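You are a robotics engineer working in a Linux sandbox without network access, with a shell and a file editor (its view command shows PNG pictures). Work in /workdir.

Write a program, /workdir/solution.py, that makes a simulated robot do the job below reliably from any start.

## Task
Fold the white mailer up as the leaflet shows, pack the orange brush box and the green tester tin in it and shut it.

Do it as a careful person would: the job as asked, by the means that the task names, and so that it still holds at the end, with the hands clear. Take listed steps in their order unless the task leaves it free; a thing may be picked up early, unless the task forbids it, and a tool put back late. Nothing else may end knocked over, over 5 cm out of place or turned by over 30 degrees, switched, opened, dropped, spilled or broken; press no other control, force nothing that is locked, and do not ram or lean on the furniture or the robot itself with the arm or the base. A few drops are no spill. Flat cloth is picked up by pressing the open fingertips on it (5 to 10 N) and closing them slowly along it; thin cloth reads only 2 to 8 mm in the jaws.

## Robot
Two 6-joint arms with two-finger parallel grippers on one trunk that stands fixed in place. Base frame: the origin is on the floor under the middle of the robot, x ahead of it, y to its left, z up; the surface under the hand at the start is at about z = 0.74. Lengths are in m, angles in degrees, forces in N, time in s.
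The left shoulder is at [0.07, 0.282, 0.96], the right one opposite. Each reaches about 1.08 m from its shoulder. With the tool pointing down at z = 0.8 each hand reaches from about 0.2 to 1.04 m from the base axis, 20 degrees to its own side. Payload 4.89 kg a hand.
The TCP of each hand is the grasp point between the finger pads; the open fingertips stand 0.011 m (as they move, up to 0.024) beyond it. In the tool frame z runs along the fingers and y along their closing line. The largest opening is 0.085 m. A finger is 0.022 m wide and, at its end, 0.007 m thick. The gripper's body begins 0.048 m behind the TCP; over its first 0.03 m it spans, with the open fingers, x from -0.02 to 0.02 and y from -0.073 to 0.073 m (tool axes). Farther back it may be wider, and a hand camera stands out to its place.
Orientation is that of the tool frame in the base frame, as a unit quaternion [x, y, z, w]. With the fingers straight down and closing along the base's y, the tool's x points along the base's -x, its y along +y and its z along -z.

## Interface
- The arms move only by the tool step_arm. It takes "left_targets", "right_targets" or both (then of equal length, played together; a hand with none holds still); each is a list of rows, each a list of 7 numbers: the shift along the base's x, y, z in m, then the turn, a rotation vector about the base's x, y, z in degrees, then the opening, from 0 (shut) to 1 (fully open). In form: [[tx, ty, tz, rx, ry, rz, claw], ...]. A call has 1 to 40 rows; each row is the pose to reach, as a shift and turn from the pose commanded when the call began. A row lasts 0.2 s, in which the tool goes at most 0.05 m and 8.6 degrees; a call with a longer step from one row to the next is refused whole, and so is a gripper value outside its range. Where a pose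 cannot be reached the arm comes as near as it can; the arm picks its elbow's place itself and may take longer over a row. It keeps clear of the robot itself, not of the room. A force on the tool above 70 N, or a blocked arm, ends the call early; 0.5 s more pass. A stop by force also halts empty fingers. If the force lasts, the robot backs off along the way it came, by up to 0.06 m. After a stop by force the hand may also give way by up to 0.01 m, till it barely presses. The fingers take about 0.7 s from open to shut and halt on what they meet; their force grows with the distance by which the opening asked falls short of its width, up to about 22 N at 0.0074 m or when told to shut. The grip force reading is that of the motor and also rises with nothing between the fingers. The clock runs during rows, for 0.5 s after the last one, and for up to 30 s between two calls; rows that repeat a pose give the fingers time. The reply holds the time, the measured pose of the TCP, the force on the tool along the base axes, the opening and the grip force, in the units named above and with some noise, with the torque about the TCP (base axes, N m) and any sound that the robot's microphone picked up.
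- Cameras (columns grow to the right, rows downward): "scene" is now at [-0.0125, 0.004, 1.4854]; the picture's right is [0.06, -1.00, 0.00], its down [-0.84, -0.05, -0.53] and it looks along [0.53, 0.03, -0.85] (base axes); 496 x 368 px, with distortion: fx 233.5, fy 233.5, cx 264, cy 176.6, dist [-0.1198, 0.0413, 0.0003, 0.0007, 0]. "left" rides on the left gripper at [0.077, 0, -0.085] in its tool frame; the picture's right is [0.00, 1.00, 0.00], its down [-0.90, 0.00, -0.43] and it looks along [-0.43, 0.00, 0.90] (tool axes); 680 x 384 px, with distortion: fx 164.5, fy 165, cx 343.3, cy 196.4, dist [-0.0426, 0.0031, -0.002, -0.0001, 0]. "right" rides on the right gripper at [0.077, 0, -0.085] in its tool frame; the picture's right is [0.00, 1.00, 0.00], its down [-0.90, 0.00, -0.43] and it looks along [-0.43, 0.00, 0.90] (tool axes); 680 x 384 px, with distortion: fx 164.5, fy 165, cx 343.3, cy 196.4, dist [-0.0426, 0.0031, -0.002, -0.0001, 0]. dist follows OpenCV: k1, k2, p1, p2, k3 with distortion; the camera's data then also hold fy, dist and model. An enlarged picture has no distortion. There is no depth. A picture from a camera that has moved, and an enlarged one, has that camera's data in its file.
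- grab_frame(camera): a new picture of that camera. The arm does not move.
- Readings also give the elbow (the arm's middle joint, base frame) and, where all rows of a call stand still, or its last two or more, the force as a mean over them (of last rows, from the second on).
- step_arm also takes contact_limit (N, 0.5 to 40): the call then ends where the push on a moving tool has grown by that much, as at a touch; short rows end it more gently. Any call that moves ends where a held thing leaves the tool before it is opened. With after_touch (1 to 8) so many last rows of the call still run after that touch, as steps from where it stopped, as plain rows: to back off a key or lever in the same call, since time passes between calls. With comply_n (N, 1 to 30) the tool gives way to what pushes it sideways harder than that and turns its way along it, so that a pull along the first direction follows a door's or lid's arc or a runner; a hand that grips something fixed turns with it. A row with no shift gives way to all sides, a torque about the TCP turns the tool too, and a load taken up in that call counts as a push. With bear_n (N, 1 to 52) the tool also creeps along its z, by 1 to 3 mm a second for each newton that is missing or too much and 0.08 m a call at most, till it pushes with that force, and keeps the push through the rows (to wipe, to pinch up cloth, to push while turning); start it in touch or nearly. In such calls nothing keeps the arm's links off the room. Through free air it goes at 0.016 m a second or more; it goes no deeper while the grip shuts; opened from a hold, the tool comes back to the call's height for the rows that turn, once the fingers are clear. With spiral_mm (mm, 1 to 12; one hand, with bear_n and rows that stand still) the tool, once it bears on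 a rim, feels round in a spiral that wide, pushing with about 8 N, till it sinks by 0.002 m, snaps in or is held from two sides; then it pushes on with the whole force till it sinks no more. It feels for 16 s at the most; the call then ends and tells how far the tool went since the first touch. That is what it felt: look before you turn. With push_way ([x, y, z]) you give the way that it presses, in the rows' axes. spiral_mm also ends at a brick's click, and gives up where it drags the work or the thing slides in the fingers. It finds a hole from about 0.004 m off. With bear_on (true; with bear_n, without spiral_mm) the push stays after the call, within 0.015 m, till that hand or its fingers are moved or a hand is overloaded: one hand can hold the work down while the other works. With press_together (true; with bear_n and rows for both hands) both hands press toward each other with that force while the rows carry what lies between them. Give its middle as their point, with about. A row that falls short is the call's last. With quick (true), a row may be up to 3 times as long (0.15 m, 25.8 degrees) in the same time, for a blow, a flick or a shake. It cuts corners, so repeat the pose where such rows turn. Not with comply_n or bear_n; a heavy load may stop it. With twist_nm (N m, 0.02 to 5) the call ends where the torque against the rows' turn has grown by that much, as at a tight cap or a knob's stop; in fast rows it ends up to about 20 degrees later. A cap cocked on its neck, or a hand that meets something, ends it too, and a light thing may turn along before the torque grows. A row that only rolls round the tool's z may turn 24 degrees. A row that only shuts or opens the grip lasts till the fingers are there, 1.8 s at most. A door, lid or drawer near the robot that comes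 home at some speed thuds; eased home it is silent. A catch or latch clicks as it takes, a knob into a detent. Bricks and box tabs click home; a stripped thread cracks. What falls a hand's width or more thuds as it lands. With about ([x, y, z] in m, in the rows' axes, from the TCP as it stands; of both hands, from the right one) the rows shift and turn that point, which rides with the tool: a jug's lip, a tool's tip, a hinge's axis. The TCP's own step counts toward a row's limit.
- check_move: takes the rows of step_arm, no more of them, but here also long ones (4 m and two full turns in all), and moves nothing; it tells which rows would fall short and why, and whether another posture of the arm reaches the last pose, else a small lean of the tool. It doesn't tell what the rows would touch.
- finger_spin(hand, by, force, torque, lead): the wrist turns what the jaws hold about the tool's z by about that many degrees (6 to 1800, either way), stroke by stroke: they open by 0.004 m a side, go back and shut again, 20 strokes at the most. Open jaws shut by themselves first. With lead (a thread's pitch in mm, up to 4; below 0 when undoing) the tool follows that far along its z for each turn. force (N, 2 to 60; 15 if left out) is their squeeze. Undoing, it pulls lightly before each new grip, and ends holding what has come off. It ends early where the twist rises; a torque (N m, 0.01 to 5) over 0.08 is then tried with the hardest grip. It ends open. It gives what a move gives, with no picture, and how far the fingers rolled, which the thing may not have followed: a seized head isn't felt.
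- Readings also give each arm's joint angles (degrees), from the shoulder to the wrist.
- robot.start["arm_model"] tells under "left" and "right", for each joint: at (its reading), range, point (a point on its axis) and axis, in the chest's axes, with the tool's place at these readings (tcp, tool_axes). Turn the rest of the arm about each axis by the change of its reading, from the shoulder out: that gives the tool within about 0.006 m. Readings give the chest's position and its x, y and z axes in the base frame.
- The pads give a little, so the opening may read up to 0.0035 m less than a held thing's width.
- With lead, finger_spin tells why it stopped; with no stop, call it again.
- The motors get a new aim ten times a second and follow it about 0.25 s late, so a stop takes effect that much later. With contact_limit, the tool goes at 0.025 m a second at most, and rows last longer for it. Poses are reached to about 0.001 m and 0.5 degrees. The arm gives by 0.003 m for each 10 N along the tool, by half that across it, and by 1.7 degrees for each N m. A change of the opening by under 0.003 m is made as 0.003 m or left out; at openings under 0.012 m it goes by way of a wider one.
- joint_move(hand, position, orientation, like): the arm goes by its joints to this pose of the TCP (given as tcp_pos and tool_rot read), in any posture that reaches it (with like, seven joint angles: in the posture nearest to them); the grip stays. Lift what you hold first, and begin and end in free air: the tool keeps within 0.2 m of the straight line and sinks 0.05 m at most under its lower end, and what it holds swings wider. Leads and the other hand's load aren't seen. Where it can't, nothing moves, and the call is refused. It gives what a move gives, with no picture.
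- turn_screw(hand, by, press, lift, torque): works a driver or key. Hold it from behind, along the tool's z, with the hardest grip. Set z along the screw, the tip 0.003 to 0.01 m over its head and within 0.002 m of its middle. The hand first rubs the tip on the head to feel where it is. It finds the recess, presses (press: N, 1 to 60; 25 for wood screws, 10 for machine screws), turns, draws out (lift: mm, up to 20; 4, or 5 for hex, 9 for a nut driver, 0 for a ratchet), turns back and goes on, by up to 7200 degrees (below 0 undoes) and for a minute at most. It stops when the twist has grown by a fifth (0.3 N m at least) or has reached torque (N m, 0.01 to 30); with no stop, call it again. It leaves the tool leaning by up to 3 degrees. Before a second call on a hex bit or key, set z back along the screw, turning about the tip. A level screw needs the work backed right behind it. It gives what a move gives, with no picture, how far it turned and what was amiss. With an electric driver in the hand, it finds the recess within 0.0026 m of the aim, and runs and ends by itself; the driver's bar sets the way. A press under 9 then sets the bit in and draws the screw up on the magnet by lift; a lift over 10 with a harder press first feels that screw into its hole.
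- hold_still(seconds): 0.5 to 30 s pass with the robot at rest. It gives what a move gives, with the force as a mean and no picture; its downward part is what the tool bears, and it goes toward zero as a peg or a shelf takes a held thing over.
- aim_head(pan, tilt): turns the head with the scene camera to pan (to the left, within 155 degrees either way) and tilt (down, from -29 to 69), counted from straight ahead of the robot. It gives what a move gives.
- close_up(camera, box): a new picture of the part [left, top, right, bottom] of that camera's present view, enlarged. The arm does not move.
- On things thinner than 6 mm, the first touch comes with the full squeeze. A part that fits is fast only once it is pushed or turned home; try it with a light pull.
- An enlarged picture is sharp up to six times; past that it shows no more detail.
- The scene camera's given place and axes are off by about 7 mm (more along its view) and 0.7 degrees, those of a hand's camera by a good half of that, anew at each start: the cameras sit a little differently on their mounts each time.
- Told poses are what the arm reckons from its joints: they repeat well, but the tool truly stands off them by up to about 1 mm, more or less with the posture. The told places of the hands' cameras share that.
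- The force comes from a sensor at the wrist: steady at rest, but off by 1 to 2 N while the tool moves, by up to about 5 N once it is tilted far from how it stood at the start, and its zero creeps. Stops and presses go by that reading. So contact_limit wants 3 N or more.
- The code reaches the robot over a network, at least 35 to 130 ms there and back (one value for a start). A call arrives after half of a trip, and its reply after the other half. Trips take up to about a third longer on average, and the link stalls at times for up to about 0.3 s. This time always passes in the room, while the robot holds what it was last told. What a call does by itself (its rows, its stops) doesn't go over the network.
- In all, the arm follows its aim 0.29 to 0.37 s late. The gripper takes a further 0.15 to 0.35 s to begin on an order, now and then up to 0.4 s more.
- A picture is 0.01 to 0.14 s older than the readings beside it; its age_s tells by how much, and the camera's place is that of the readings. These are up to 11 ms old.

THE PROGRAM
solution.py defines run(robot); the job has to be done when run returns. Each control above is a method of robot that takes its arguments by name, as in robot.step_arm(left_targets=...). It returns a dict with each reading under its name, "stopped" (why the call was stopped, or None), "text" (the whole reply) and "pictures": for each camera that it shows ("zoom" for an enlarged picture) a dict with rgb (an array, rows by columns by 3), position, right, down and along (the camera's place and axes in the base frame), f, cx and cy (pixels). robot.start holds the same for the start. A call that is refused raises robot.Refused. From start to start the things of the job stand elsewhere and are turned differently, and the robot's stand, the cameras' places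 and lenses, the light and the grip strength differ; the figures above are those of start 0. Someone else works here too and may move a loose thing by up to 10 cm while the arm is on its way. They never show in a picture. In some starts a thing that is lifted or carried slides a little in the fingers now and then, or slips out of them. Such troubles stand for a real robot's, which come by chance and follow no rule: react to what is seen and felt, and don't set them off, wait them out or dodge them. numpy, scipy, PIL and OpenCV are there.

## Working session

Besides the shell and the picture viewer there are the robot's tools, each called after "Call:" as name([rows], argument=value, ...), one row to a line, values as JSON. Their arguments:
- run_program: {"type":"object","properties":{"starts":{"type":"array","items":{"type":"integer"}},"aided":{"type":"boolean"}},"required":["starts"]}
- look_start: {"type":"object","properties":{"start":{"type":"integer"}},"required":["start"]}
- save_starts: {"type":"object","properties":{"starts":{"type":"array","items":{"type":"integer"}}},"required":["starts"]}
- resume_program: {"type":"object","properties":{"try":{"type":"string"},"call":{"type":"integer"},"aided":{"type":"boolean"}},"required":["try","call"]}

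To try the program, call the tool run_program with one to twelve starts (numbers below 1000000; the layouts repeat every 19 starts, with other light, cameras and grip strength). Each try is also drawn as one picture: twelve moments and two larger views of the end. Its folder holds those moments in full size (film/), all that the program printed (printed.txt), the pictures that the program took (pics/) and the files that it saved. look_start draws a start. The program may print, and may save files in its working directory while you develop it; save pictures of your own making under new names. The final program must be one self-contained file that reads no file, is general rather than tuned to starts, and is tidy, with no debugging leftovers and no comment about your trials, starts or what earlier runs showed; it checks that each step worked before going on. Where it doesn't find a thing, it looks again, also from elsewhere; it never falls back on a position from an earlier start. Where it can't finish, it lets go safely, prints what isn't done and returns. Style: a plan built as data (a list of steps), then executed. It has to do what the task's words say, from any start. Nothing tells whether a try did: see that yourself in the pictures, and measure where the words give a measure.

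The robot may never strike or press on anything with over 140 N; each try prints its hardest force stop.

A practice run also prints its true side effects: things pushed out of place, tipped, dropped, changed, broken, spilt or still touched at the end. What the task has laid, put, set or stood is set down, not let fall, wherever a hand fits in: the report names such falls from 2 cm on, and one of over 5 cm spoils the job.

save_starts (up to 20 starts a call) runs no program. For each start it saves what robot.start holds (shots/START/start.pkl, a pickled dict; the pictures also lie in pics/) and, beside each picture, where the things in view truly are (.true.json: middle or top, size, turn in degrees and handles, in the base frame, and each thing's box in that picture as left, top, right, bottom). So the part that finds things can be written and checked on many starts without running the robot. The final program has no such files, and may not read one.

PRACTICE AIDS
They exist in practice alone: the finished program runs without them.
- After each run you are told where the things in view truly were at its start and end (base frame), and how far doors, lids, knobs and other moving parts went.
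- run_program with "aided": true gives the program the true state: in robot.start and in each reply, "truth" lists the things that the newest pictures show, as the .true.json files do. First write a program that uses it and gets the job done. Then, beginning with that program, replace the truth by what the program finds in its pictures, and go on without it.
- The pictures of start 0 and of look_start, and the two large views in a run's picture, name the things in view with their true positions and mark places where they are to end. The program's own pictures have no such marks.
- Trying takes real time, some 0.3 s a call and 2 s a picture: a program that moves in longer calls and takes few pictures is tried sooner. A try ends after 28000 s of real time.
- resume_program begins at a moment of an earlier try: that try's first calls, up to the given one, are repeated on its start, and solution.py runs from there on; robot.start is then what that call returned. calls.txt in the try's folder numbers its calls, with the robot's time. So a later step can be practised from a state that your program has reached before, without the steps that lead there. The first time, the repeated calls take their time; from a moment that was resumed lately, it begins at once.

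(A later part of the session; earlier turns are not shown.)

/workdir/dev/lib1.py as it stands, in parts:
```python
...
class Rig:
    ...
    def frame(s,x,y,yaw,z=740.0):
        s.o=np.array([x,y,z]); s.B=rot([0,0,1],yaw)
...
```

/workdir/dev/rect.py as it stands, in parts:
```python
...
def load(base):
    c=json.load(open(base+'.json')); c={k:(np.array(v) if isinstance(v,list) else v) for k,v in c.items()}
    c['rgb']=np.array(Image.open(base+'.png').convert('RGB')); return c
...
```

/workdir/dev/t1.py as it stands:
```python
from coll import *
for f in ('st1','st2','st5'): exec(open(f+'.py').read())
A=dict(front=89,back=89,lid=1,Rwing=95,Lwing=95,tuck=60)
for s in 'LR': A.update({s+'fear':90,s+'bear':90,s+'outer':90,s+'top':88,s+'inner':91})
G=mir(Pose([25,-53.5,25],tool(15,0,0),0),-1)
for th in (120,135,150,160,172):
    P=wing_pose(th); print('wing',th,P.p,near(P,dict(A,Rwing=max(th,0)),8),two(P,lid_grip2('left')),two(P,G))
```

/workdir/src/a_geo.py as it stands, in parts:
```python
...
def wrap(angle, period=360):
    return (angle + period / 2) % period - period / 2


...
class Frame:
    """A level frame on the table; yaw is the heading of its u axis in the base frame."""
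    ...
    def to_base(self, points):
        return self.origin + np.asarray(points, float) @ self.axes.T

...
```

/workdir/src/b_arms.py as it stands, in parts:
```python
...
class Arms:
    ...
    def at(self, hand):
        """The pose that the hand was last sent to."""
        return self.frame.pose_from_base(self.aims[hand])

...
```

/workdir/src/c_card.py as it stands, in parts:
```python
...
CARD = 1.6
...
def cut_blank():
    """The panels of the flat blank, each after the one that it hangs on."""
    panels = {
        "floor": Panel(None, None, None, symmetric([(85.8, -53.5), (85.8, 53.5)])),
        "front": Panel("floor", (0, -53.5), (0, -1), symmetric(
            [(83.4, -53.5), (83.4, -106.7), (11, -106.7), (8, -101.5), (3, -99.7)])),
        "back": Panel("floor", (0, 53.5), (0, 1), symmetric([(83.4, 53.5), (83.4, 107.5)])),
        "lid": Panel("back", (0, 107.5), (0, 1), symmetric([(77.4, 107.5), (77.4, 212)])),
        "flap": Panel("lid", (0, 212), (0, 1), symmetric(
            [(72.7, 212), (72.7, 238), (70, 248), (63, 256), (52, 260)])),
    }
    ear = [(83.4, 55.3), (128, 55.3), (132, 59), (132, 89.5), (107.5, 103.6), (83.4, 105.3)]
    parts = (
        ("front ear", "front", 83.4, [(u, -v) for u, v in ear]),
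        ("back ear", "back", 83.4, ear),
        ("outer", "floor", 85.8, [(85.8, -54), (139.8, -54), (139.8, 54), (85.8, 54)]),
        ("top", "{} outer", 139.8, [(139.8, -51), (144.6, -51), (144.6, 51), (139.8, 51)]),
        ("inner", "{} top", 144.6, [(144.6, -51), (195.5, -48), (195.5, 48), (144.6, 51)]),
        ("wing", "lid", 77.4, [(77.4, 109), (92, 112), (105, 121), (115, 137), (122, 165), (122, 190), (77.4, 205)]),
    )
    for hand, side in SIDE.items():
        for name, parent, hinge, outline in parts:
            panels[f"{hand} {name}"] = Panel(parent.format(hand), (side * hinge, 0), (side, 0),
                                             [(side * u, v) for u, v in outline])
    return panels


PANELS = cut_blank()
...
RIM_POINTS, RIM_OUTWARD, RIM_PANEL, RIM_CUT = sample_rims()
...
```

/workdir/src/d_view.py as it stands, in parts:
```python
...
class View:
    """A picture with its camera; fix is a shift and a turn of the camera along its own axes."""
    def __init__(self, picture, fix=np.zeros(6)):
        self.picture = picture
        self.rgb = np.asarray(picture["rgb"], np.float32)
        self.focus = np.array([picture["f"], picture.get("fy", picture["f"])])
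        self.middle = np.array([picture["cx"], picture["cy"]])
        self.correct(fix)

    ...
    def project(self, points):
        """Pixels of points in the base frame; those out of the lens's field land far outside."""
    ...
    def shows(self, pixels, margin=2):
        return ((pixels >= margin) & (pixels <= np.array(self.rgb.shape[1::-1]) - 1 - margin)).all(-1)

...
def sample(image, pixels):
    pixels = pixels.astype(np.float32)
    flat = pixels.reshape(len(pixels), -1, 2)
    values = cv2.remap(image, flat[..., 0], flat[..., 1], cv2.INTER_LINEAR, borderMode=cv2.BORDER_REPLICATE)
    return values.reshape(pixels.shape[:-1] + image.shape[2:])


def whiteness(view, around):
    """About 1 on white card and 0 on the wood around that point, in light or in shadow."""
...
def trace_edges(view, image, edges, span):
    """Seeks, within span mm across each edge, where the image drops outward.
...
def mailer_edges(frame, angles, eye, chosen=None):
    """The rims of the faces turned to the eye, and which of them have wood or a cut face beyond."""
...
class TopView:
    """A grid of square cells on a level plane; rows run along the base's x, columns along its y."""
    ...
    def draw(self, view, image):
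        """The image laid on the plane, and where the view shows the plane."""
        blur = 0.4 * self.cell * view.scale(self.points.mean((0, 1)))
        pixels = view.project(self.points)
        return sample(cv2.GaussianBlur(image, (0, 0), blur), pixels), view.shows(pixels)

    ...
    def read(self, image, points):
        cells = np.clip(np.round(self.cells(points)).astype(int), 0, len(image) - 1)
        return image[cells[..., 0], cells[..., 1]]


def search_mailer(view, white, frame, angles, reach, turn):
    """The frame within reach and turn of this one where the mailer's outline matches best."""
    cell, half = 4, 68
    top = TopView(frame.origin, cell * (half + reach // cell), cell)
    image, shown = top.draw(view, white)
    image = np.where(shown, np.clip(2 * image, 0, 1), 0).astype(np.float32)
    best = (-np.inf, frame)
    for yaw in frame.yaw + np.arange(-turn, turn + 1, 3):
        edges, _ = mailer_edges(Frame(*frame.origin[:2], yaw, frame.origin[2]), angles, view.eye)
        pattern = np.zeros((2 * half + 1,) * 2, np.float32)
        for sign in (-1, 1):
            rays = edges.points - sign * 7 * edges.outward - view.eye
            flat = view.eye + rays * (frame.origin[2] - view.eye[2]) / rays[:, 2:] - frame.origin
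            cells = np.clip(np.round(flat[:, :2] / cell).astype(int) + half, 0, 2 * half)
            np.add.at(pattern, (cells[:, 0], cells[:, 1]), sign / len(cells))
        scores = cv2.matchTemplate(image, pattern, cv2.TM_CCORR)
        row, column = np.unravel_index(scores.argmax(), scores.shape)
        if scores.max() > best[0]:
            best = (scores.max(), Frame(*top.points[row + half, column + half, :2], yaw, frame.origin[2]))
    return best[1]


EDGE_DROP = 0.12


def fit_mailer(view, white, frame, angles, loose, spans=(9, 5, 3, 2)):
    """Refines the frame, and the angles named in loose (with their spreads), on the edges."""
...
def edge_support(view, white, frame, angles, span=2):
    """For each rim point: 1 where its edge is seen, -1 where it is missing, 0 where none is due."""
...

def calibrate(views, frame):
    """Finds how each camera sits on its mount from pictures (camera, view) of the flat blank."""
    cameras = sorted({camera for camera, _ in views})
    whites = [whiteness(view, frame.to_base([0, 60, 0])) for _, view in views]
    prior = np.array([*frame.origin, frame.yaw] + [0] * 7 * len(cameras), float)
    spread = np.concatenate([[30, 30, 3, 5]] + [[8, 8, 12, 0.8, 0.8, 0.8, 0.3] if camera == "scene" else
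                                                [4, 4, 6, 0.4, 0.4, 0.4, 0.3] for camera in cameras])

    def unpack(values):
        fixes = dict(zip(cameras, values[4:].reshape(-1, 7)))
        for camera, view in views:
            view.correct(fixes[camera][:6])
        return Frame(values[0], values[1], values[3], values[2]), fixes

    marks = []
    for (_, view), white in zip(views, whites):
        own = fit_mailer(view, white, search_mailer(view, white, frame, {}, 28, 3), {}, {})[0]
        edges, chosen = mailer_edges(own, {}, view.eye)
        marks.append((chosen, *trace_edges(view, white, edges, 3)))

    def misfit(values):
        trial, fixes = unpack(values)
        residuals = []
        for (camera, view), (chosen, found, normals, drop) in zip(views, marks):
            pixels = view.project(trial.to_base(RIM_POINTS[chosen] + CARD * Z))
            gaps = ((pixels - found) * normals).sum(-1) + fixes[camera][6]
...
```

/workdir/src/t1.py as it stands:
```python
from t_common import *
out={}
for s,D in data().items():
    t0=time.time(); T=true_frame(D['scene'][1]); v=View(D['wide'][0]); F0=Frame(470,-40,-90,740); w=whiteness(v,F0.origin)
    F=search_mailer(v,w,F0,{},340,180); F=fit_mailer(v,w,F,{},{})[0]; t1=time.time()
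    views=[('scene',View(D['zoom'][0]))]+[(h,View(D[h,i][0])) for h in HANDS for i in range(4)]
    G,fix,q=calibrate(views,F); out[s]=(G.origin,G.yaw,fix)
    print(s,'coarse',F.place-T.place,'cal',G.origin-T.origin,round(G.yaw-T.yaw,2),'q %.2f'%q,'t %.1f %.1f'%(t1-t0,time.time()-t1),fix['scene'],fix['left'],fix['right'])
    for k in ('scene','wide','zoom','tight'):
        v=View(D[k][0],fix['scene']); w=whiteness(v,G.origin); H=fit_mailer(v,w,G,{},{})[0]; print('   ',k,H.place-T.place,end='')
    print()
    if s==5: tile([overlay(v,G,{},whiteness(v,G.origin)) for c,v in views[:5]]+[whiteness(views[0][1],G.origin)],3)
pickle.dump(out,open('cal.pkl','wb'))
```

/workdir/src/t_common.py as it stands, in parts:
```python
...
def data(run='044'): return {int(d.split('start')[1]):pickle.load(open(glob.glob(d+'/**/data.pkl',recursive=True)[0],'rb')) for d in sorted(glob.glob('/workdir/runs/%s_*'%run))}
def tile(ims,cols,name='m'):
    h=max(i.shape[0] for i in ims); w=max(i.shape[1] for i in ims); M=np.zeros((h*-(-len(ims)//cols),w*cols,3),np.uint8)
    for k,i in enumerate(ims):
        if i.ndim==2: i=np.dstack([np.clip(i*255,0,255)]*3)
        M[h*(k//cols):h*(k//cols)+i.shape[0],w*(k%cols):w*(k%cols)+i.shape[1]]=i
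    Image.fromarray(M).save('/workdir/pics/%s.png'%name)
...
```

View /workdir/pics/m.png

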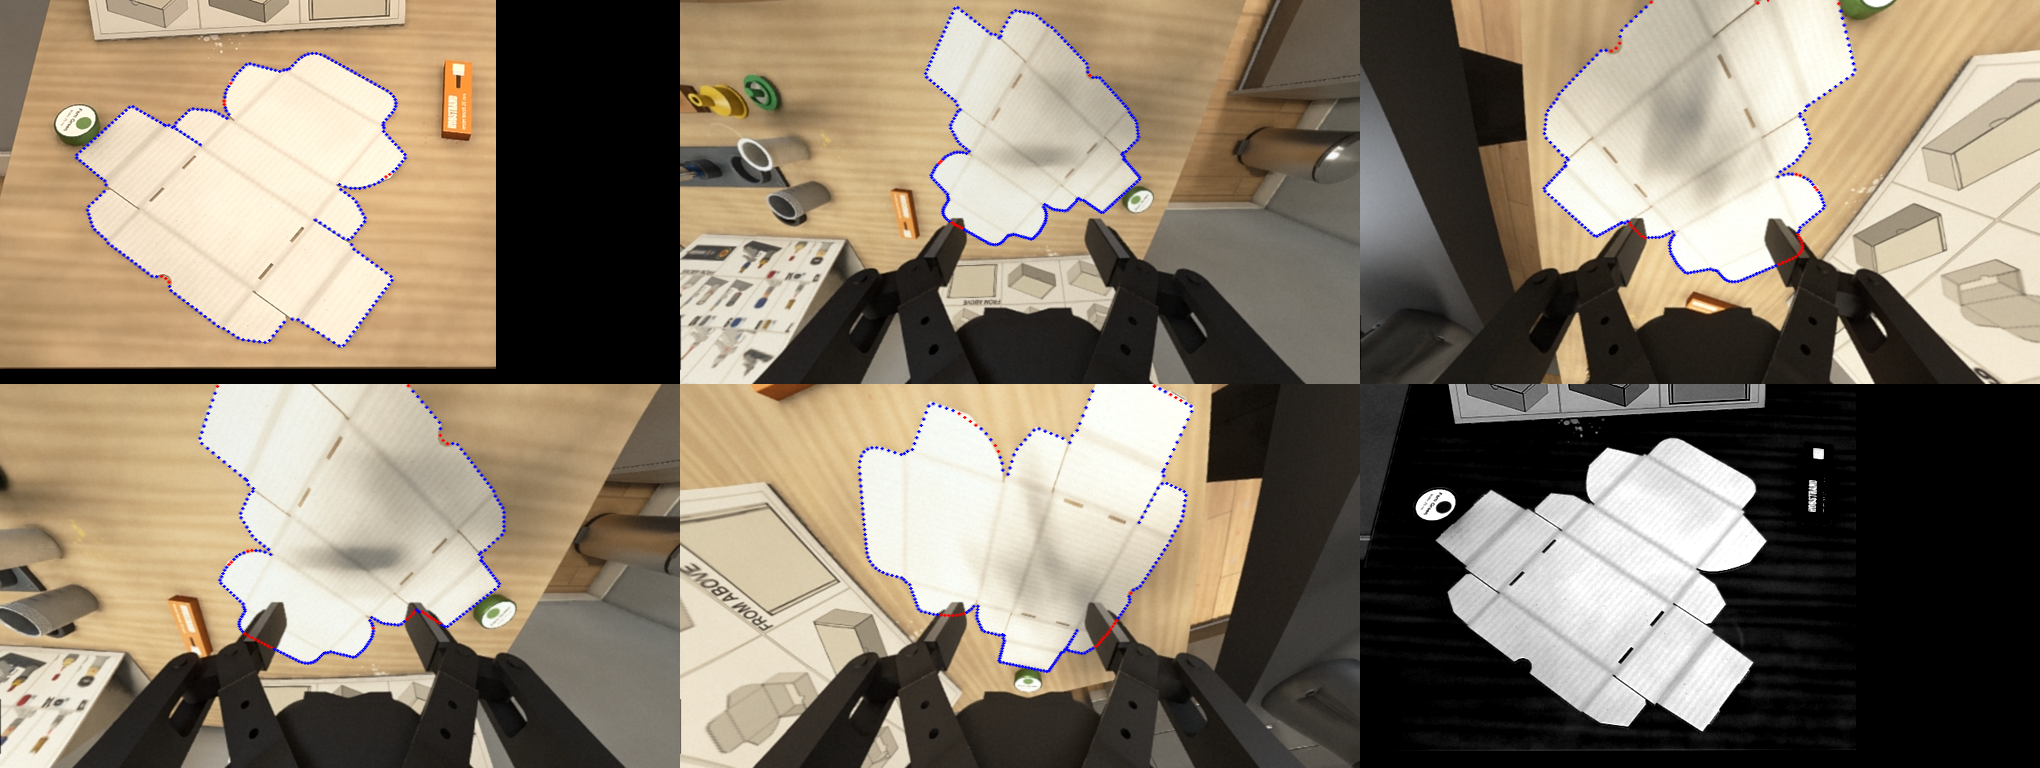

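```bash
cd /workdir/src && sed -i 's/self.middle = np.array(\[picture\["cx"\], picture\["cy"\]\])/self.middle = np.array([picture["cx"], picture["cy"]]) - 0.5/' d_view.py && python3 t1.py && cat > t2.py <<'E'
from t_common import *
cal=pickle.load(open('cal.pkl','rb')); k=4
u,v=np.meshgrid(np.arange(0,210,1/k),np.arange(270,-115,-1/k)); acc=0; n=0
for s,D in data().items():
    o,yaw,fix=cal[s]; G=Frame(o[0],o[1],yaw,o[2])
    for key in ('zoom','zoom2','tight'):
        vw=View(D[key][0],fix['scene']); w=whiteness(vw,G.origin)
        for sg in (1,-1):
            p=vw.project(G.to_base(np.stack([sg*u,v,0*u+CARD],-1))); ok=vw.shows(p)*(3 if key=='tight' else 1)
            acc=acc+sample(w,p)*ok; n=n+ok
A=(acc/np.maximum(n,1)).astype(np.float32); np.save('avg.npy',A)
from skimage import measure
E
sed -i '$d' t2.py; cat >> t2.py <<'E'
B=cv2.resize(A,None,fx=2,fy=2,interpolation=cv2.INTER_CUBIC)
c=max(cv2.findContours((B>0.45).astype(np.uint8),cv2.RETR_LIST,cv2.CHAIN_APPROX_NONE)[0],key=len)
c=cv2.approxPolyDP(c,2.5,True)[:,0].astype(float)
print([(round(((x+.5)/2-.5)/k,1),round(270-((y+.5)/2-.5)/k,1)) for x,y in c.tolist()])
im=np.dstack([np.clip(A*230,0,255)]*3).astype(np.uint8)
for n,p in PANELS.items(): cv2.polylines(im,[np.array([(a*k,(270-b)*k) for a,b in p.outline]).round().astype(np.int32)],True,(255,0,0),1)
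tile([np.ascontiguousarray(np.rot90(im))],1)
E
python3 t2.py
```

```text
1 coarse [ 0.7  -1.99 -0.23] cal [0.19 0.41 3.83] -0.4 q 0.92 t 1.1 1.1 [-3.89  2.82  5.47  0.26  0.1   0.18] [ 0.25  0.36  0.28  0.02 -0.09 -0.03] [ 0.99  3.27 -4.67 -0.32  0.14  0.17]
    scene [ 0.46  0.39 -0.4 ]    wide [ 0.28  0.35 -0.41]    zoom [ 0.17  0.41 -0.4 ]    tight [ 0.1   0.44 -0.39]
14 coarse [ -23.56   45.29 -201.96] cal [-19.38  48.8    1.49] -198.9 q 0.45 t 1.1 1.2 [ 9.4  -9.89 -4.41 -0.85 -0.37 -0.29] [-9.53 -4.68  0.92  0.13  0.49  0.31] [ 3.55 -7.93 -6.04 -1.21 -0.16  0.44]
    scene [ -17.23   48.86 -198.23]    wide [ -18.99   48.59 -198.63]    zoom [ -18.81   48.89 -198.63]    tight [ -17.78   47.22 -198.8 ]
16 coarse [ 9.38  4.82 -0.58] cal [ 0.3  -0.98  2.99] -0.02 q 0.90 t 1.2 1.2 [ 2.56  5.25 -1.41 -0.17  0.2  -0.57] [ 0.42  1.3  -4.55  0.1   0.22 -0.01] [ 3.36  0.52  2.57  0.22  0.02 -0.1 ]
    scene [ 0.35 -1.05 -0.04]    wide [ 0.28 -1.15 -0.03]    zoom [ 0.29 -0.98 -0.02]    tight [ 0.38 -0.62 -0.03]
3 coarse [-5.77  0.27 -0.45] cal [ 1.55 -0.58  1.8 ] -0.24 q 0.86 t 1.2 1.2 [ 1.16 -4.53 16.29  0.04 -0.12 -0.16] [ 2.26  0.6   3.14 -0.01  0.03  0.07] [ 3.52 -2.57  3.56  0.17 -0.13 -0.23]
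    scene [ 1.55 -0.55 -0.25]    wide [ 1.47 -0.48 -0.25]    zoom [ 1.59 -0.51 -0.24]    tight [ 1.8  -0.59 -0.26]
5 coarse [ 6.43 -7.42 -0.02] cal [ 0.31  0.14 -3.05] -0.73 q 0.91 t 1.2 1.2 [-0.84  2.67 20.46 -0.5  -0.49  0.74] [-0.8   6.13  9.04 -0.24 -0.3   0.32] [-2.98 -3.55  5.52  0.39 -0.23  0.24]
    scene [ 0.3  -0.09 -0.71]    wide [-0.08 -0.35 -0.72]    zoom [ 0.09 -0.13 -0.74]    tight [ 0.26 -0.05 -0.75]
9 coarse [16.64  2.04  0.03] cal [0.33 0.47 3.52] 0.39 q 0.86 t 1.3 1.2 [ 9.51  1.88  0.01 -0.61 -0.45 -0.22] [-6.34 -0.67  5.27 -0.29  0.4  -0.34] [-3.55  2.79  6.47  0.29 -0.06  0.26]
    scene [0.55 0.38 0.38]    wide [0.14 0.42 0.38]    zoom [0.39 0.49 0.39]    tight [0.57 0.44 0.4 ]
[(-0.1, 258.8), (-0.1, 107.8), (5.3, 108.4), (6.2, 107.6), (8.1, 107.2), (8.7, 107.8), (10.3, 108.1), (15.1, 107.7), (18.6, 108.8), (22.9, 108.1), (26.3, 109.1), (31.2, 107.9), (32.9, 109.3), (34.3, 108.6), (36.1, 109.3), (37.7, 108.1), (39.4, 108.1), (40.6, 108.8), (42.7, 108.8), (44.8, 107.8), (45.7, 107.8), (47.8, 109.2), (49.2, 108.1), (51.2, 108.4), (52.4, 107.6), (56.8, 109.3), (60.1, 108.3), (64.1, 109.6), (65.9, 108.8), (66.6, 108.1), (68.9, 108.1), (71.6, 109.4), (73.8, 109.1), (74.3, 109.4), (74.4, 111.9), (70.9, 114.8), (71.4, 116.1), (70.3, 121.4), (71.2, 123.2), (69.9, 127.6), (70.7, 130.2), (69.7, 130.6), (70.7, 131.6), (70.2, 134.2), (70.7, 137.6), (69.4, 139.6), (70.3, 144.7), (68.7, 146.7), (69.9, 147.6), (70.3, 148.8), (69.3, 149.1), (68.1, 151.3), (67.3, 151.4), (66.8, 150.9), (66.8, 149.8), (67.8, 149.6), (69.1, 147.6), (66.6, 146.6), (66.8, 145.4), (67.2, 146.3), (67.6, 146.1), (67.7, 144.7), (66.1, 144.4), (64.9, 145.7), (65.1, 144.6), (64.1, 143.7), (62.1, 146.1), (62.6, 147.3), (61.4, 148.2), (62.2, 148.2), (62.6, 149.6), (59.2, 153.9), (58.6, 150.9),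 (57.9, 150.2), (56.4, 149.8), (58.2, 149.2), (57.7, 147.8), (58.8, 146.6), (57.6, 145.7), (57.6, 144.9), (57.1, 144.7), (56.1, 145.2), (56.7, 147.7), (55.9, 149.7), (54.8, 150.4), (54.6, 151.3), (55.9, 152.2), (54.9, 153.4), (52.1, 153.7), (52.2, 154.4), (53.1, 155.1), (51.4, 155.4), (51.3, 153.6), (50.3, 152.4), (50.7, 151.6), (50.2, 150.7), (49.4, 150.6), (49.7, 149.4), (48.6, 149.1), (49.3, 148.3), (50.2, 145.9), (50.7, 145.9), (51.1, 146.8), (51.6, 146.3), (51.7, 145.4), (50.1, 144.2), (50.8, 140.8), (50.4, 139.3), (49.6, 138.7), (50.1, 137.7), (48.4, 136.4), (47.7, 136.4), (47.3, 137.9), (48.6, 138.6), (47.9, 139.4), (47.2, 139.4), (47.7, 140.2), (46.6, 140.6), (46.8, 140.9), (46.2, 142.1), (47.7, 142.8), (46.9, 145.9), (48.3, 146.1), (48.7, 147.1), (46.4, 150.3), (47.6, 151.8), (46.2, 153.7), (50.1, 155.9), (51.6, 156.1), (51.4, 156.4), (52.6, 157.1), (53.2, 156.8), (53.1, 157.3), (102.6, 182.3), (103.4, 181.8), (103.3, 179.7), (104.6, 181.7), (105.2, 181.4), (105.6, 181.9), (106.1, 181.1), (106.9, 181.2), (106.6, 182.9), (105.6, 183.8), (106.1, 183.7), (108.1, 185.1), (108.8, 184.6), (108.6, 185.3), (109.2, 185.2), (108.9, 185.4), (118.2, 190.4), (122.3, 184.1), (122.1, 189.2), (121.1, 190.2), (106.7, 195.4), (105.8, 195.2), (102.7, 196.9), (79.7, 204.7), (77.4, 206.1), (76.7, 209.6), (75.9, 210.2), (73.3, 210.7), (72.6, 212.1), (72.4, 237.7), (70.9, 244.9), (67.7, 250.1), (67.1, 251.8), (59.4, 257.2), (51.3, 258.8), (31.9, 258.6), (26.3, 259.1), (23.8, 258.4), (20.2, 258.8)]
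```

View /workdir/pics/m.png

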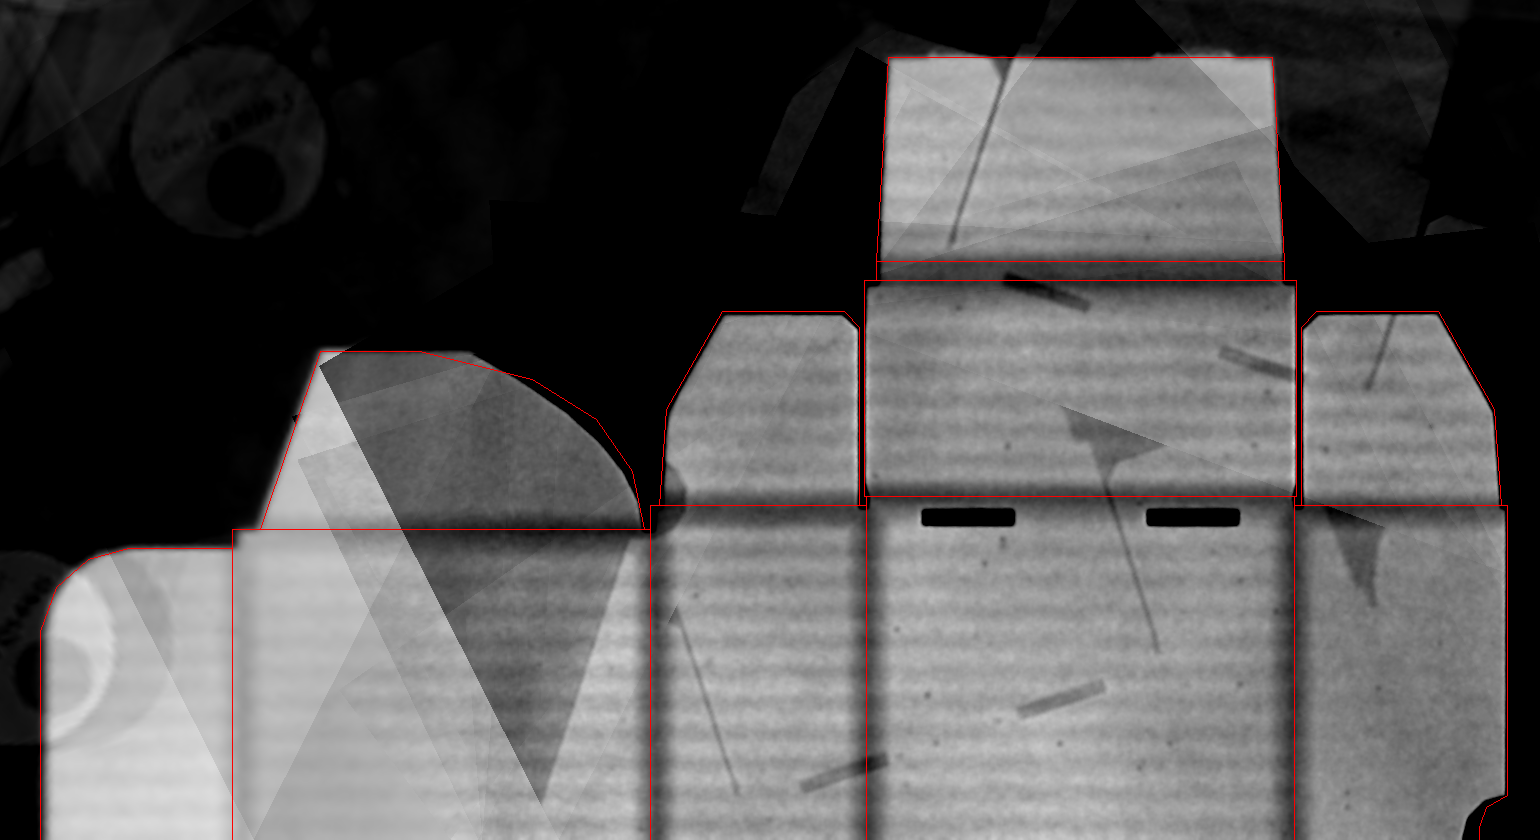

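```bash
cd /workdir/src && cat > t2.py <<'E'
from t_common import *
cal=pickle.load(open('cal.pkl','rb')); k=4
u,v=np.meshgrid(np.arange(0,210,1/k),np.arange(270,-115,-1/k)); acc=0; n=0; DD=data()
for s,D in DD.items():
    if s==14: continue
    o,yaw,fix=cal[s]; G=Frame(o[0],o[1],yaw,o[2])
    for key in ('zoom','zoom2','tight'):
        vw=View(D[key][0],fix['scene']); w=whiteness(vw,G.origin)
        for sg in (1,-1):
            p=vw.project(G.to_base(np.stack([sg*u,v,0*u+CARD],-1))); ok=vw.shows(p)*(3 if key=='tight' else 1)
            acc=acc+sample(w,p)*ok; n=n+ok
A=(acc/np.maximum(n,1)).astype(np.float32)
B=cv2.resize(A,None,fx=2,fy=2,interpolation=cv2.INTER_CUBIC)
c=max(cv2.findContours((B>0.38).astype(np.uint8),cv2.RETR_LIST,cv2.CHAIN_APPROX_NONE)[0],key=cv2.contourArea)
c=cv2.approxPolyDP(c,3.0,True)[:,0].astype(float)
print([(round(((x+.5)/2-.5)/k,1),round(270-((y+.5)/2-.5)/k,1)) for x,y in c.tolist()][:120])
v=View(DD[14]['wide'][0]); tile([v.rgb.astype(np.uint8),whiteness(v,np.array([470,-40,740.]))],2)
E
python3 t2.py
```

```text
[(-0.1, 258.9), (-0.1, 107.2), (2.4, 107.1), (3.2, 107.6), (7.9, 106.6), (12.6, 107.4), (14.9, 106.8), (16.6, 107.4), (17.7, 107.1), (19.3, 108.1), (22.2, 106.7), (23.8, 107.7), (26.7, 108.1), (30.3, 106.3), (30.8, 106.8), (32.1, 106.7), (32.9, 108.1), (37.2, 106.8), (40.4, 107.8), (44.7, 107.2), (47.6, 107.8), (51.1, 107.7), (51.6, 106.9), (54.9, 107.4), (56.8, 108.4), (59.3, 107.3), (61.2, 107.3), (63.6, 108.7), (67.9, 106.8), (68.6, 107.6), (71.2, 108.3), (73.7, 108.1), (74.6, 107.3), (76.2, 107.4), (76.4, 110.2), (75.8, 112.2), (76.6, 116.1), (75.8, 119.9), (76.4, 121.4), (76.2, 127.4), (76.9, 127.8), (77.6, 127.2), (78.2, 124.2), (77.6, 122.4), (77.7, 119.6), (78.7, 117.9), (78.2, 117.1), (78.6, 113.8), (78.1, 109.9), (84.1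, 110.6), (91.9, 114.4), (98.7, 119.8), (106.4, 128.2), (115.3, 141.1), (121.1, 151.4), (121.6, 150.3), (122.4, 152.6), (122.7, 156.2), (122.2, 189.6), (121.3, 190.4), (106.3, 195.9), (106.2, 195.2), (104.1, 196.1), (104.2, 196.7), (79.6, 205.2), (77.7, 206.4), (76.8, 210.2), (73.2, 211.3), (72.9, 237.2), (71.2, 244.8), (67.1, 252.2), (59.9, 257.2), (51.3, 259.1)]
```

View /workdir/pics/m.png

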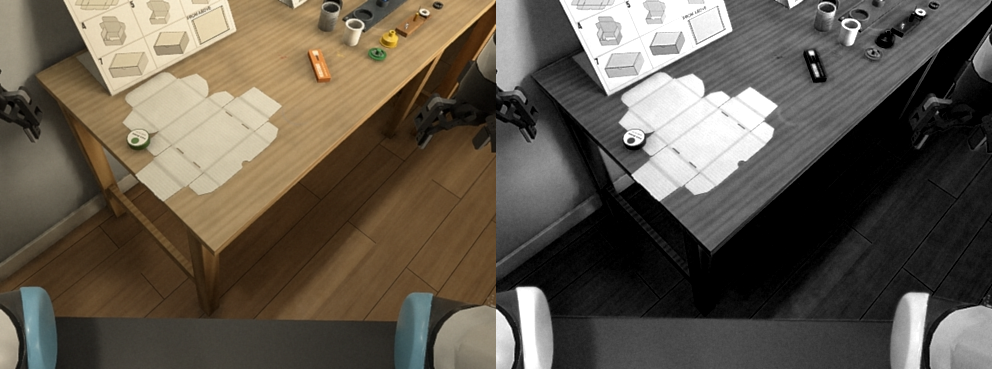

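```bash
cd /workdir/src && python3 - <<'E'
s=open('c_card.py').read()
s=s.replace("(11, -106.7), (8, -101.5), (3, -99.7)","(11, -106.7), (9, -100.4), (3.8, -96.4)")
s=s.replace("[(72.7, 212), (72.7, 238), (70, 248), (63, 256), (52, 260)]","[(72.8, 212), (72.8, 237.5), (71, 245), (67, 252), (60, 257), (51.5, 259)]")
s=s.replace("[(77.4, 109), (92, 112), (105, 121), (115, 137), (122, 165), (122, 190), (77.4, 205)]","[(77.4, 109.7), (84, 110.6), (92, 114.4), (98.7, 119.8), (106.4, 128.2),\n                               (115.3, 141), (122.2, 152.6), (122.2, 190), (77.4, 206)]")
s=s.replace("(128, 55.3), (132, 59), (132, 89.5), (107.5, 103.6), (83.4, 105.3)","(127.5, 55.3), (131.2, 59), (131.2, 89), (107, 103.2), (83.4, 104.8)")
open('c_card.py','w').write(s)
s=open('d_view.py').read()
a=s.index('def search_mailer'); b=s.index('EDGE_DROP = ')
s=s[:a]+'''def search_mailer(view, white, frame, angles, reach, turn):
    """The few frames within reach and turn of this one where the mailer's outline matches best."""
    cell, half = 4, 68
    top = TopView(frame.origin, cell * (half + reach // cell), cell)
    image, shown = top.draw(view, white)
    contrast = (np.clip((image - cv2.GaussianBlur(image, (0, 0), 3)) / 0.12, -1, 1) * shown).astype(np.float32)
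    scores, frames = [], []
    for yaw in frame.yaw + np.arange(-turn, turn + 1, 3):
        edges, _ = mailer_edges(Frame(*frame.origin[:2], yaw, frame.origin[2]), angles, view.eye)
        pattern = np.zeros((2 * half + 1,) * 2, np.float32)
        for sign in (-1, 1):
            rays = edges.points - sign * 6 * edges.outward - view.eye
            flat = view.eye + rays * (frame.origin[2] - view.eye[2]) / rays[:, 2:] - frame.origin
            cells = np.clip(np.round(flat[:, :2] / cell).astype(int) + half, 0, 2 * half)
            np.add.at(pattern, (cells[:, 0], cells[:, 1]), sign / len(cells))
        match = cv2.matchTemplate(contrast, pattern, cv2.TM_CCORR)
        row, column = np.unravel_index(match.argmax(), match.shape)
        scores.append(match.max())
        frames.append(Frame(*top.points[row + half, column + half, :2], wrap(yaw + 90) - 90, frame.origin[2]))
    peaks = np.flatnonzero(scores == ndimage.maximum_filter1d(scores, 5))
    return [frames[i] for i in sorted(peaks, key=lambda i: -scores[i])[:3]]


'''+s[b:]
s=s.replace('''def calibrate(''','''def find_mailer(view, white, frame, angles, reach, turn):
    fits = [fit_mailer(view, white, start, angles, {})[0]
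            for start in search_mailer(view, white, frame, angles, reach, turn)]
    return max(fits, key=lambda fit: edge_support(view, white, fit, angles).sum())


def calibrate(''')
s=s.replace("own = fit_mailer(view, white, search_mailer(view, white, frame, {}, 28, 3), {}, {})[0]\n        edges, chosen = mailer_edges(own, {}, view.eye)","edges, chosen = mailer_edges(find_mailer(view, white, frame, {}, 28, 3), {}, view.eye)")
s=s.replace("[[30, 30, 3, 5]]","[[30, 30, 0.1, 5]]")
open('d_view.py','w').write(s)
s=open('t1.py').read()
s=s.replace("F=search_mailer(v,w,F0,{},340,180); F=fit_mailer(v,w,F,{},{})[0]","F=find_mailer(v,w,F0,{},340,180)").replace("('scene','wide','zoom','tight')","('tight',)")
open('t1.py','w').write(s)
E
python3 t1.py; cat > t2.py <<'E'
from t_common import *
cal=pickle.load(open('cal.pkl','rb')); R={}
for s,D in data().items():
    o,yaw,fix=cal[s]; G=Frame(o[0],o[1],yaw,o[2])
    for key in ('zoom','zoom2','tight'):
        v=View(D[key][0],fix['scene']); w=whiteness(v,G.origin); e,ch=mailer_edges(G,{},v.eye)
        f,n,d=trace_edges(v,w,e,3); p=v.project(e.points); r=((f-p)*n).sum(-1)/((v.project(G.to_base(RIM_POINTS[ch]+RIM_OUTWARD[ch]+CARD*Z))-p)*n).sum(-1)
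        for i,x,dd in zip(np.flatnonzero(ch),r,d):
            if dd>.3: R.setdefault((list(PANELS)[RIM_PANEL[i]].replace('left ','').replace('right ',''),round(abs(RIM_OUTWARD[i,0]),2),round(RIM_OUTWARD[i,1],2)),[]).append(x)
print('; '.join('%s %s,%s: %.1f'%(*k,np.median(x)) for k,x in R.items()))
E
python3 t2.py
```

```text
1 coarse [ 0.9  -1.91 -0.26] cal [0.26 0.38 0.01] -0.33 q 0.98 t 1.4 1.3 [-3.17  6.19  9.15  0.34  0.05  0.14] [-0.03 -0.87  3.66  0.07 -0.03 -0.07] [ 0.78  1.72 -1.09 -0.32  0.2   0.1 ]
    tight [ 0.24  0.52 -0.33]
14 coarse [ 4.53  3.12 -0.89] cal [0.85 0.16 0.  ] -0.16 q 0.95 t 1.4 1.3 [-2.48 -5.63 12.15 -0.43  0.37 -0.74] [-5.42 -2.05  1.09  0.15 -0.12 -0.03] [ 0.59  0.65 -5.41  0.09 -0.14  0.21]
    tight [ 0.75  0.29 -0.16]
16 coarse [ 9.54  4.81 -0.56] cal [ 0.16 -1.09  0.  ] -0.05 q 0.95 t 1.5 1.3 [ 1.48  7.87  1.48 -0.11  0.29 -0.57] [ 0.62  0.18 -2.36  0.09  0.16  0.02] [ 2.57 -1.2   5.16  0.12  0.11 -0.01]
    tight [-0.01 -1.26 -0.05]
3 coarse [-5.25  0.37 -0.39] cal [ 1.18 -0.25  0.  ] -0.37 q 0.94 t 1.5 1.4 [ 0.78 -1.27 18.59  0.15 -0.1  -0.03] [ 2.9   0.4   3.85  0.1  -0.06  0.17] [ 3.35 -2.59  4.19  0.3  -0.09 -0.01]
    tight [ 1.22  0.09 -0.39]
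5 coarse [ 7.91 -6.61 -0.32] cal [ 0.3   0.29 -0.  ] -0.74 q 0.95 t 1.5 1.4 [-8.85  2.14 17.32 -0.4   0.02  0.56] [-1.19  7.39  6.1  -0.27 -0.2   0.34] [-3.23 -2.16  2.14  0.37 -0.19  0.27]
    tight [ 0.2   0.21 -0.72]
9 coarse [16.32  2.44 -0.01] cal [ 0.06 -0.11  0.01] 0.2 q 0.95 t 1.4 1.3 [ 6.61  5.01  3.58 -0.54 -0.23 -0.15] [-5.24 -2.04  7.66 -0.25  0.07 -0.19] [-2.66  1.03  7.94  0.21 -0.21  0.28]
    tight [ 0.35 -0.06  0.21]
front 0.0,-1.0: -0.1; front 0.95,-0.3: -0.0; front 0.61,-0.79: -0.2; lid 1.0,-0.0: -0.2; lid 0.0,1.0: -1.4; flap 1.0,-0.0: -0.0; flap 0.97,0.23: 0.1; flap 0.87,0.5: 0.1; flap 0.58,0.81: 0.0; flap 0.23,0.97: 0.0; flap 0.0,1.0: 0.0; front ear 1.0,-0.0: 0.2; front ear 0.51,-0.86: 0.3; front ear 0.07,-1.0: 0.4; back ear 0.0,-1.0: -0.3; back ear 0.71,-0.71: -0.1; back ear 1.0,0.0: 0.3; back ear 0.51,0.86: 0.2; back ear 0.07,1.0: 0.2; outer 0.0,-1.0: -0.1; outer 1.0,0.0: -1.2; outer 0.0,1.0: -0.1; top 0.0,-1.0: -0.1; top 0.0,1.0: -0.3; inner 0.06,-1.0: -0.1; inner 1.0,0.0: -0.2; inner 0.06,1.0: -0.2; wing 0.14,-0.99: 0.5; wing 0.43,-0.9: 0.5; wing 0.63,-0.78: 0.4; wing 0.74,-0.68: 0.4; wing 0.82,-0.57: 0.4; wing 0.86,-0.51: 0.1; wing 1.0,0.0: 0.0; wing 0.34,0.94: -0.0; back 1.0,-0.0: -1.0; front ear 0.71,0.71: -0.1
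```

Call:
save_starts(starts=[19,20,21,22,23,24,25,26,27,28,29,30,31,32,33,34,35,36,37,38])

```text
shots/19: start.pkl, pics/000_scene.true.json, pics/000_right.true.json, pics/000_left.true.json
shots/20: start.pkl, pics/000_scene.true.json, pics/000_right.true.json, pics/000_left.true.json
shots/21: start.pkl, pics/000_scene.true.json, pics/000_right.true.json, pics/000_left.true.json
shots/22: start.pkl, pics/000_scene.true.json, pics/000_right.true.json, pics/000_left.true.json
shots/23: start.pkl, pics/000_scene.true.json, pics/000_right.true.json, pics/000_left.true.json
shots/24: start.pkl, pics/000_scene.true.json, pics/000_right.true.json, pics/000_left.true.json
shots/25: start.pkl, pics/000_scene.true.json, pics/000_right.true.json, pics/000_left.true.json
shots/26: start.pkl, pics/000_scene.true.json, pics/000_right.true.json, pics/000_left.true.json
shots/27: start.pkl, pics/000_scene.true.json, pics/000_right.true.json, pics/000_left.true.json
shots/28: start.pkl, pics/000_scene.true.json, pics/000_right.true.json, pics/000_left.true.json
shots/29: start.pkl, pics/000_scene.true.json, pics/000_right.true.json, pics/000_left.true.json
shots/30: start.pkl, pics/000_scene.true.json, pics/000_right.true.json, pics/000_left.true.json
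shots/31: start.pkl, pics/000_scene.true.json, pics/000_right.true.json, pics/000_left.true.json
shots/32: start.pkl, pics/000_scene.true.json, pics/000_right.true.json, pics/000_left.true.json
shots/33: start.pkl, pics/000_scene.true.json, pics/000_right.true.json, pics/000_left.true.json
shots/34: start.pkl, pics/000_scene.true.json, pics/000_right.true.json, pics/000_left.true.json
shots/35: start.pkl, pics/000_scene.true.json, pics/000_right.true.json, pics/000_left.true.json
shots/36: start.pkl, pics/000_scene.true.json, pics/000_right.true.json, pics/000_left.true.json
shots/37: start.pkl, pics/000_scene.true.json, pics/000_right.true.json, pics/000_left.true.json
shots/38: start.pkl, pics/000_scene.true.json, pics/000_right.true.json, pics/000_left.true.json
```

Call:
save_starts(starts=[39,40,41,42,43,44,45,46,47,48,49,50,51,52,53,54,55,56,57,71])

```text
shots/39: start.pkl, pics/000_scene.true.json, pics/000_right.true.json, pics/000_left.true.json
shots/40: start.pkl, pics/000_scene.true.json, pics/000_right.true.json, pics/000_left.true.json
shots/41: start.pkl, pics/000_scene.true.json, pics/000_right.true.json, pics/000_left.true.json
shots/42: start.pkl, pics/000_scene.true.json, pics/000_right.true.json, pics/000_left.true.json
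shots/43: start.pkl, pics/000_scene.true.json, pics/000_right.true.json, pics/000_left.true.json
shots/44: start.pkl, pics/000_scene.true.json, pics/000_right.true.json, pics/000_left.true.json
shots/45: start.pkl, pics/000_scene.true.json, pics/000_right.true.json, pics/000_left.true.json
shots/46: start.pkl, pics/000_scene.true.json, pics/000_right.true.json, pics/000_left.true.json
shots/47: start.pkl, pics/000_scene.true.json, pics/000_right.true.json, pics/000_left.true.json
shots/48: start.pkl, pics/000_scene.true.json, pics/000_right.true.json, pics/000_left.true.json
shots/49: start.pkl, pics/000_scene.true.json, pics/000_right.true.json, pics/000_left.true.json
shots/50: start.pkl, pics/000_scene.true.json, pics/000_right.true.json, pics/000_left.true.json
shots/51: start.pkl, pics/000_scene.true.json, pics/000_right.true.json, pics/000_left.true.json
shots/52: start.pkl, pics/000_scene.true.json, pics/000_right.true.json, pics/000_left.true.json
shots/53: start.pkl, pics/000_scene.true.json, pics/000_right.true.json, pics/000_left.true.json
shots/54: start.pkl, pics/000_scene.true.json, pics/000_right.true.json, pics/000_left.true.json
shots/55: start.pkl, pics/000_scene.true.json, pics/000_right.true.json, pics/000_left.true.json
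shots/56: start.pkl, pics/000_scene.true.json, pics/000_right.true.json, pics/000_left.true.json
shots/57: start.pkl, pics/000_scene.true.json, pics/000_right.true.json, pics/000_left.true.json
shots/71: start.pkl, pics/000_scene.true.json, pics/000_right.true.json, pics/000_left.true.json
```

```bash
cd /workdir/src && python3 - <<'E'
s=open('c_card.py').read()
s=s.replace("(131.2, 59), (131.2, 89), (107, 103.2), (83.4, 104.8)","(131.4, 59), (131.4, 89.2), (107.2, 103.4), (83.4, 105)")
s=s.replace("[(77.4, 109.7), (84, 110.6), (92, 114.4), (98.7, 119.8), (106.4, 128.2),\n                               (115.3, 141),","[(77.4, 109.2), (84, 110.1), (92.2, 114), (99, 119.5), (106.7, 128),\n                               (115.5, 140.8),")
open('c_card.py','w').write(s)
E
cat >> t_common.py <<'E'
def shots():
    for s in sorted(int(d.split('/')[-1]) for d in glob.glob('/workdir/shots/*')):
        S=pickle.load(open('/workdir/shots/%d/start.pkl'%s,'rb'))
        T={t['name']:t for c in ('left','right','scene') for t in json.load(open('/workdir/shots/%d/pics/000_%s.true.json'%(s,c)))['things']}
        yield s,S,T
E
cat > t2.py <<'E'
from t_common import *
ims=[]
for s,D in data().items():
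    T={t['name']:t for k in D for t in D[k][1]}
    o,yaw,fix=pickle.load(open('cal.pkl','rb'))[s]
    for key,cam in (('wide','scene'),(('left',0),'left')):
      v=View(D[key][0],fix[cam])
      for n in ('green tester tin','orange brush box','green strainer'):
        c=np.array(T[n]['centre'] if n in T else [0,0,0])*1000; top=TopView([c[0],c[1],757],70,0.7); ims.append(top.draw(v,v.rgb)[0][::-1,::-1].astype(np.uint8))
tile(ims,6)
E
python3 t2.py
```

```text
(no output)
```

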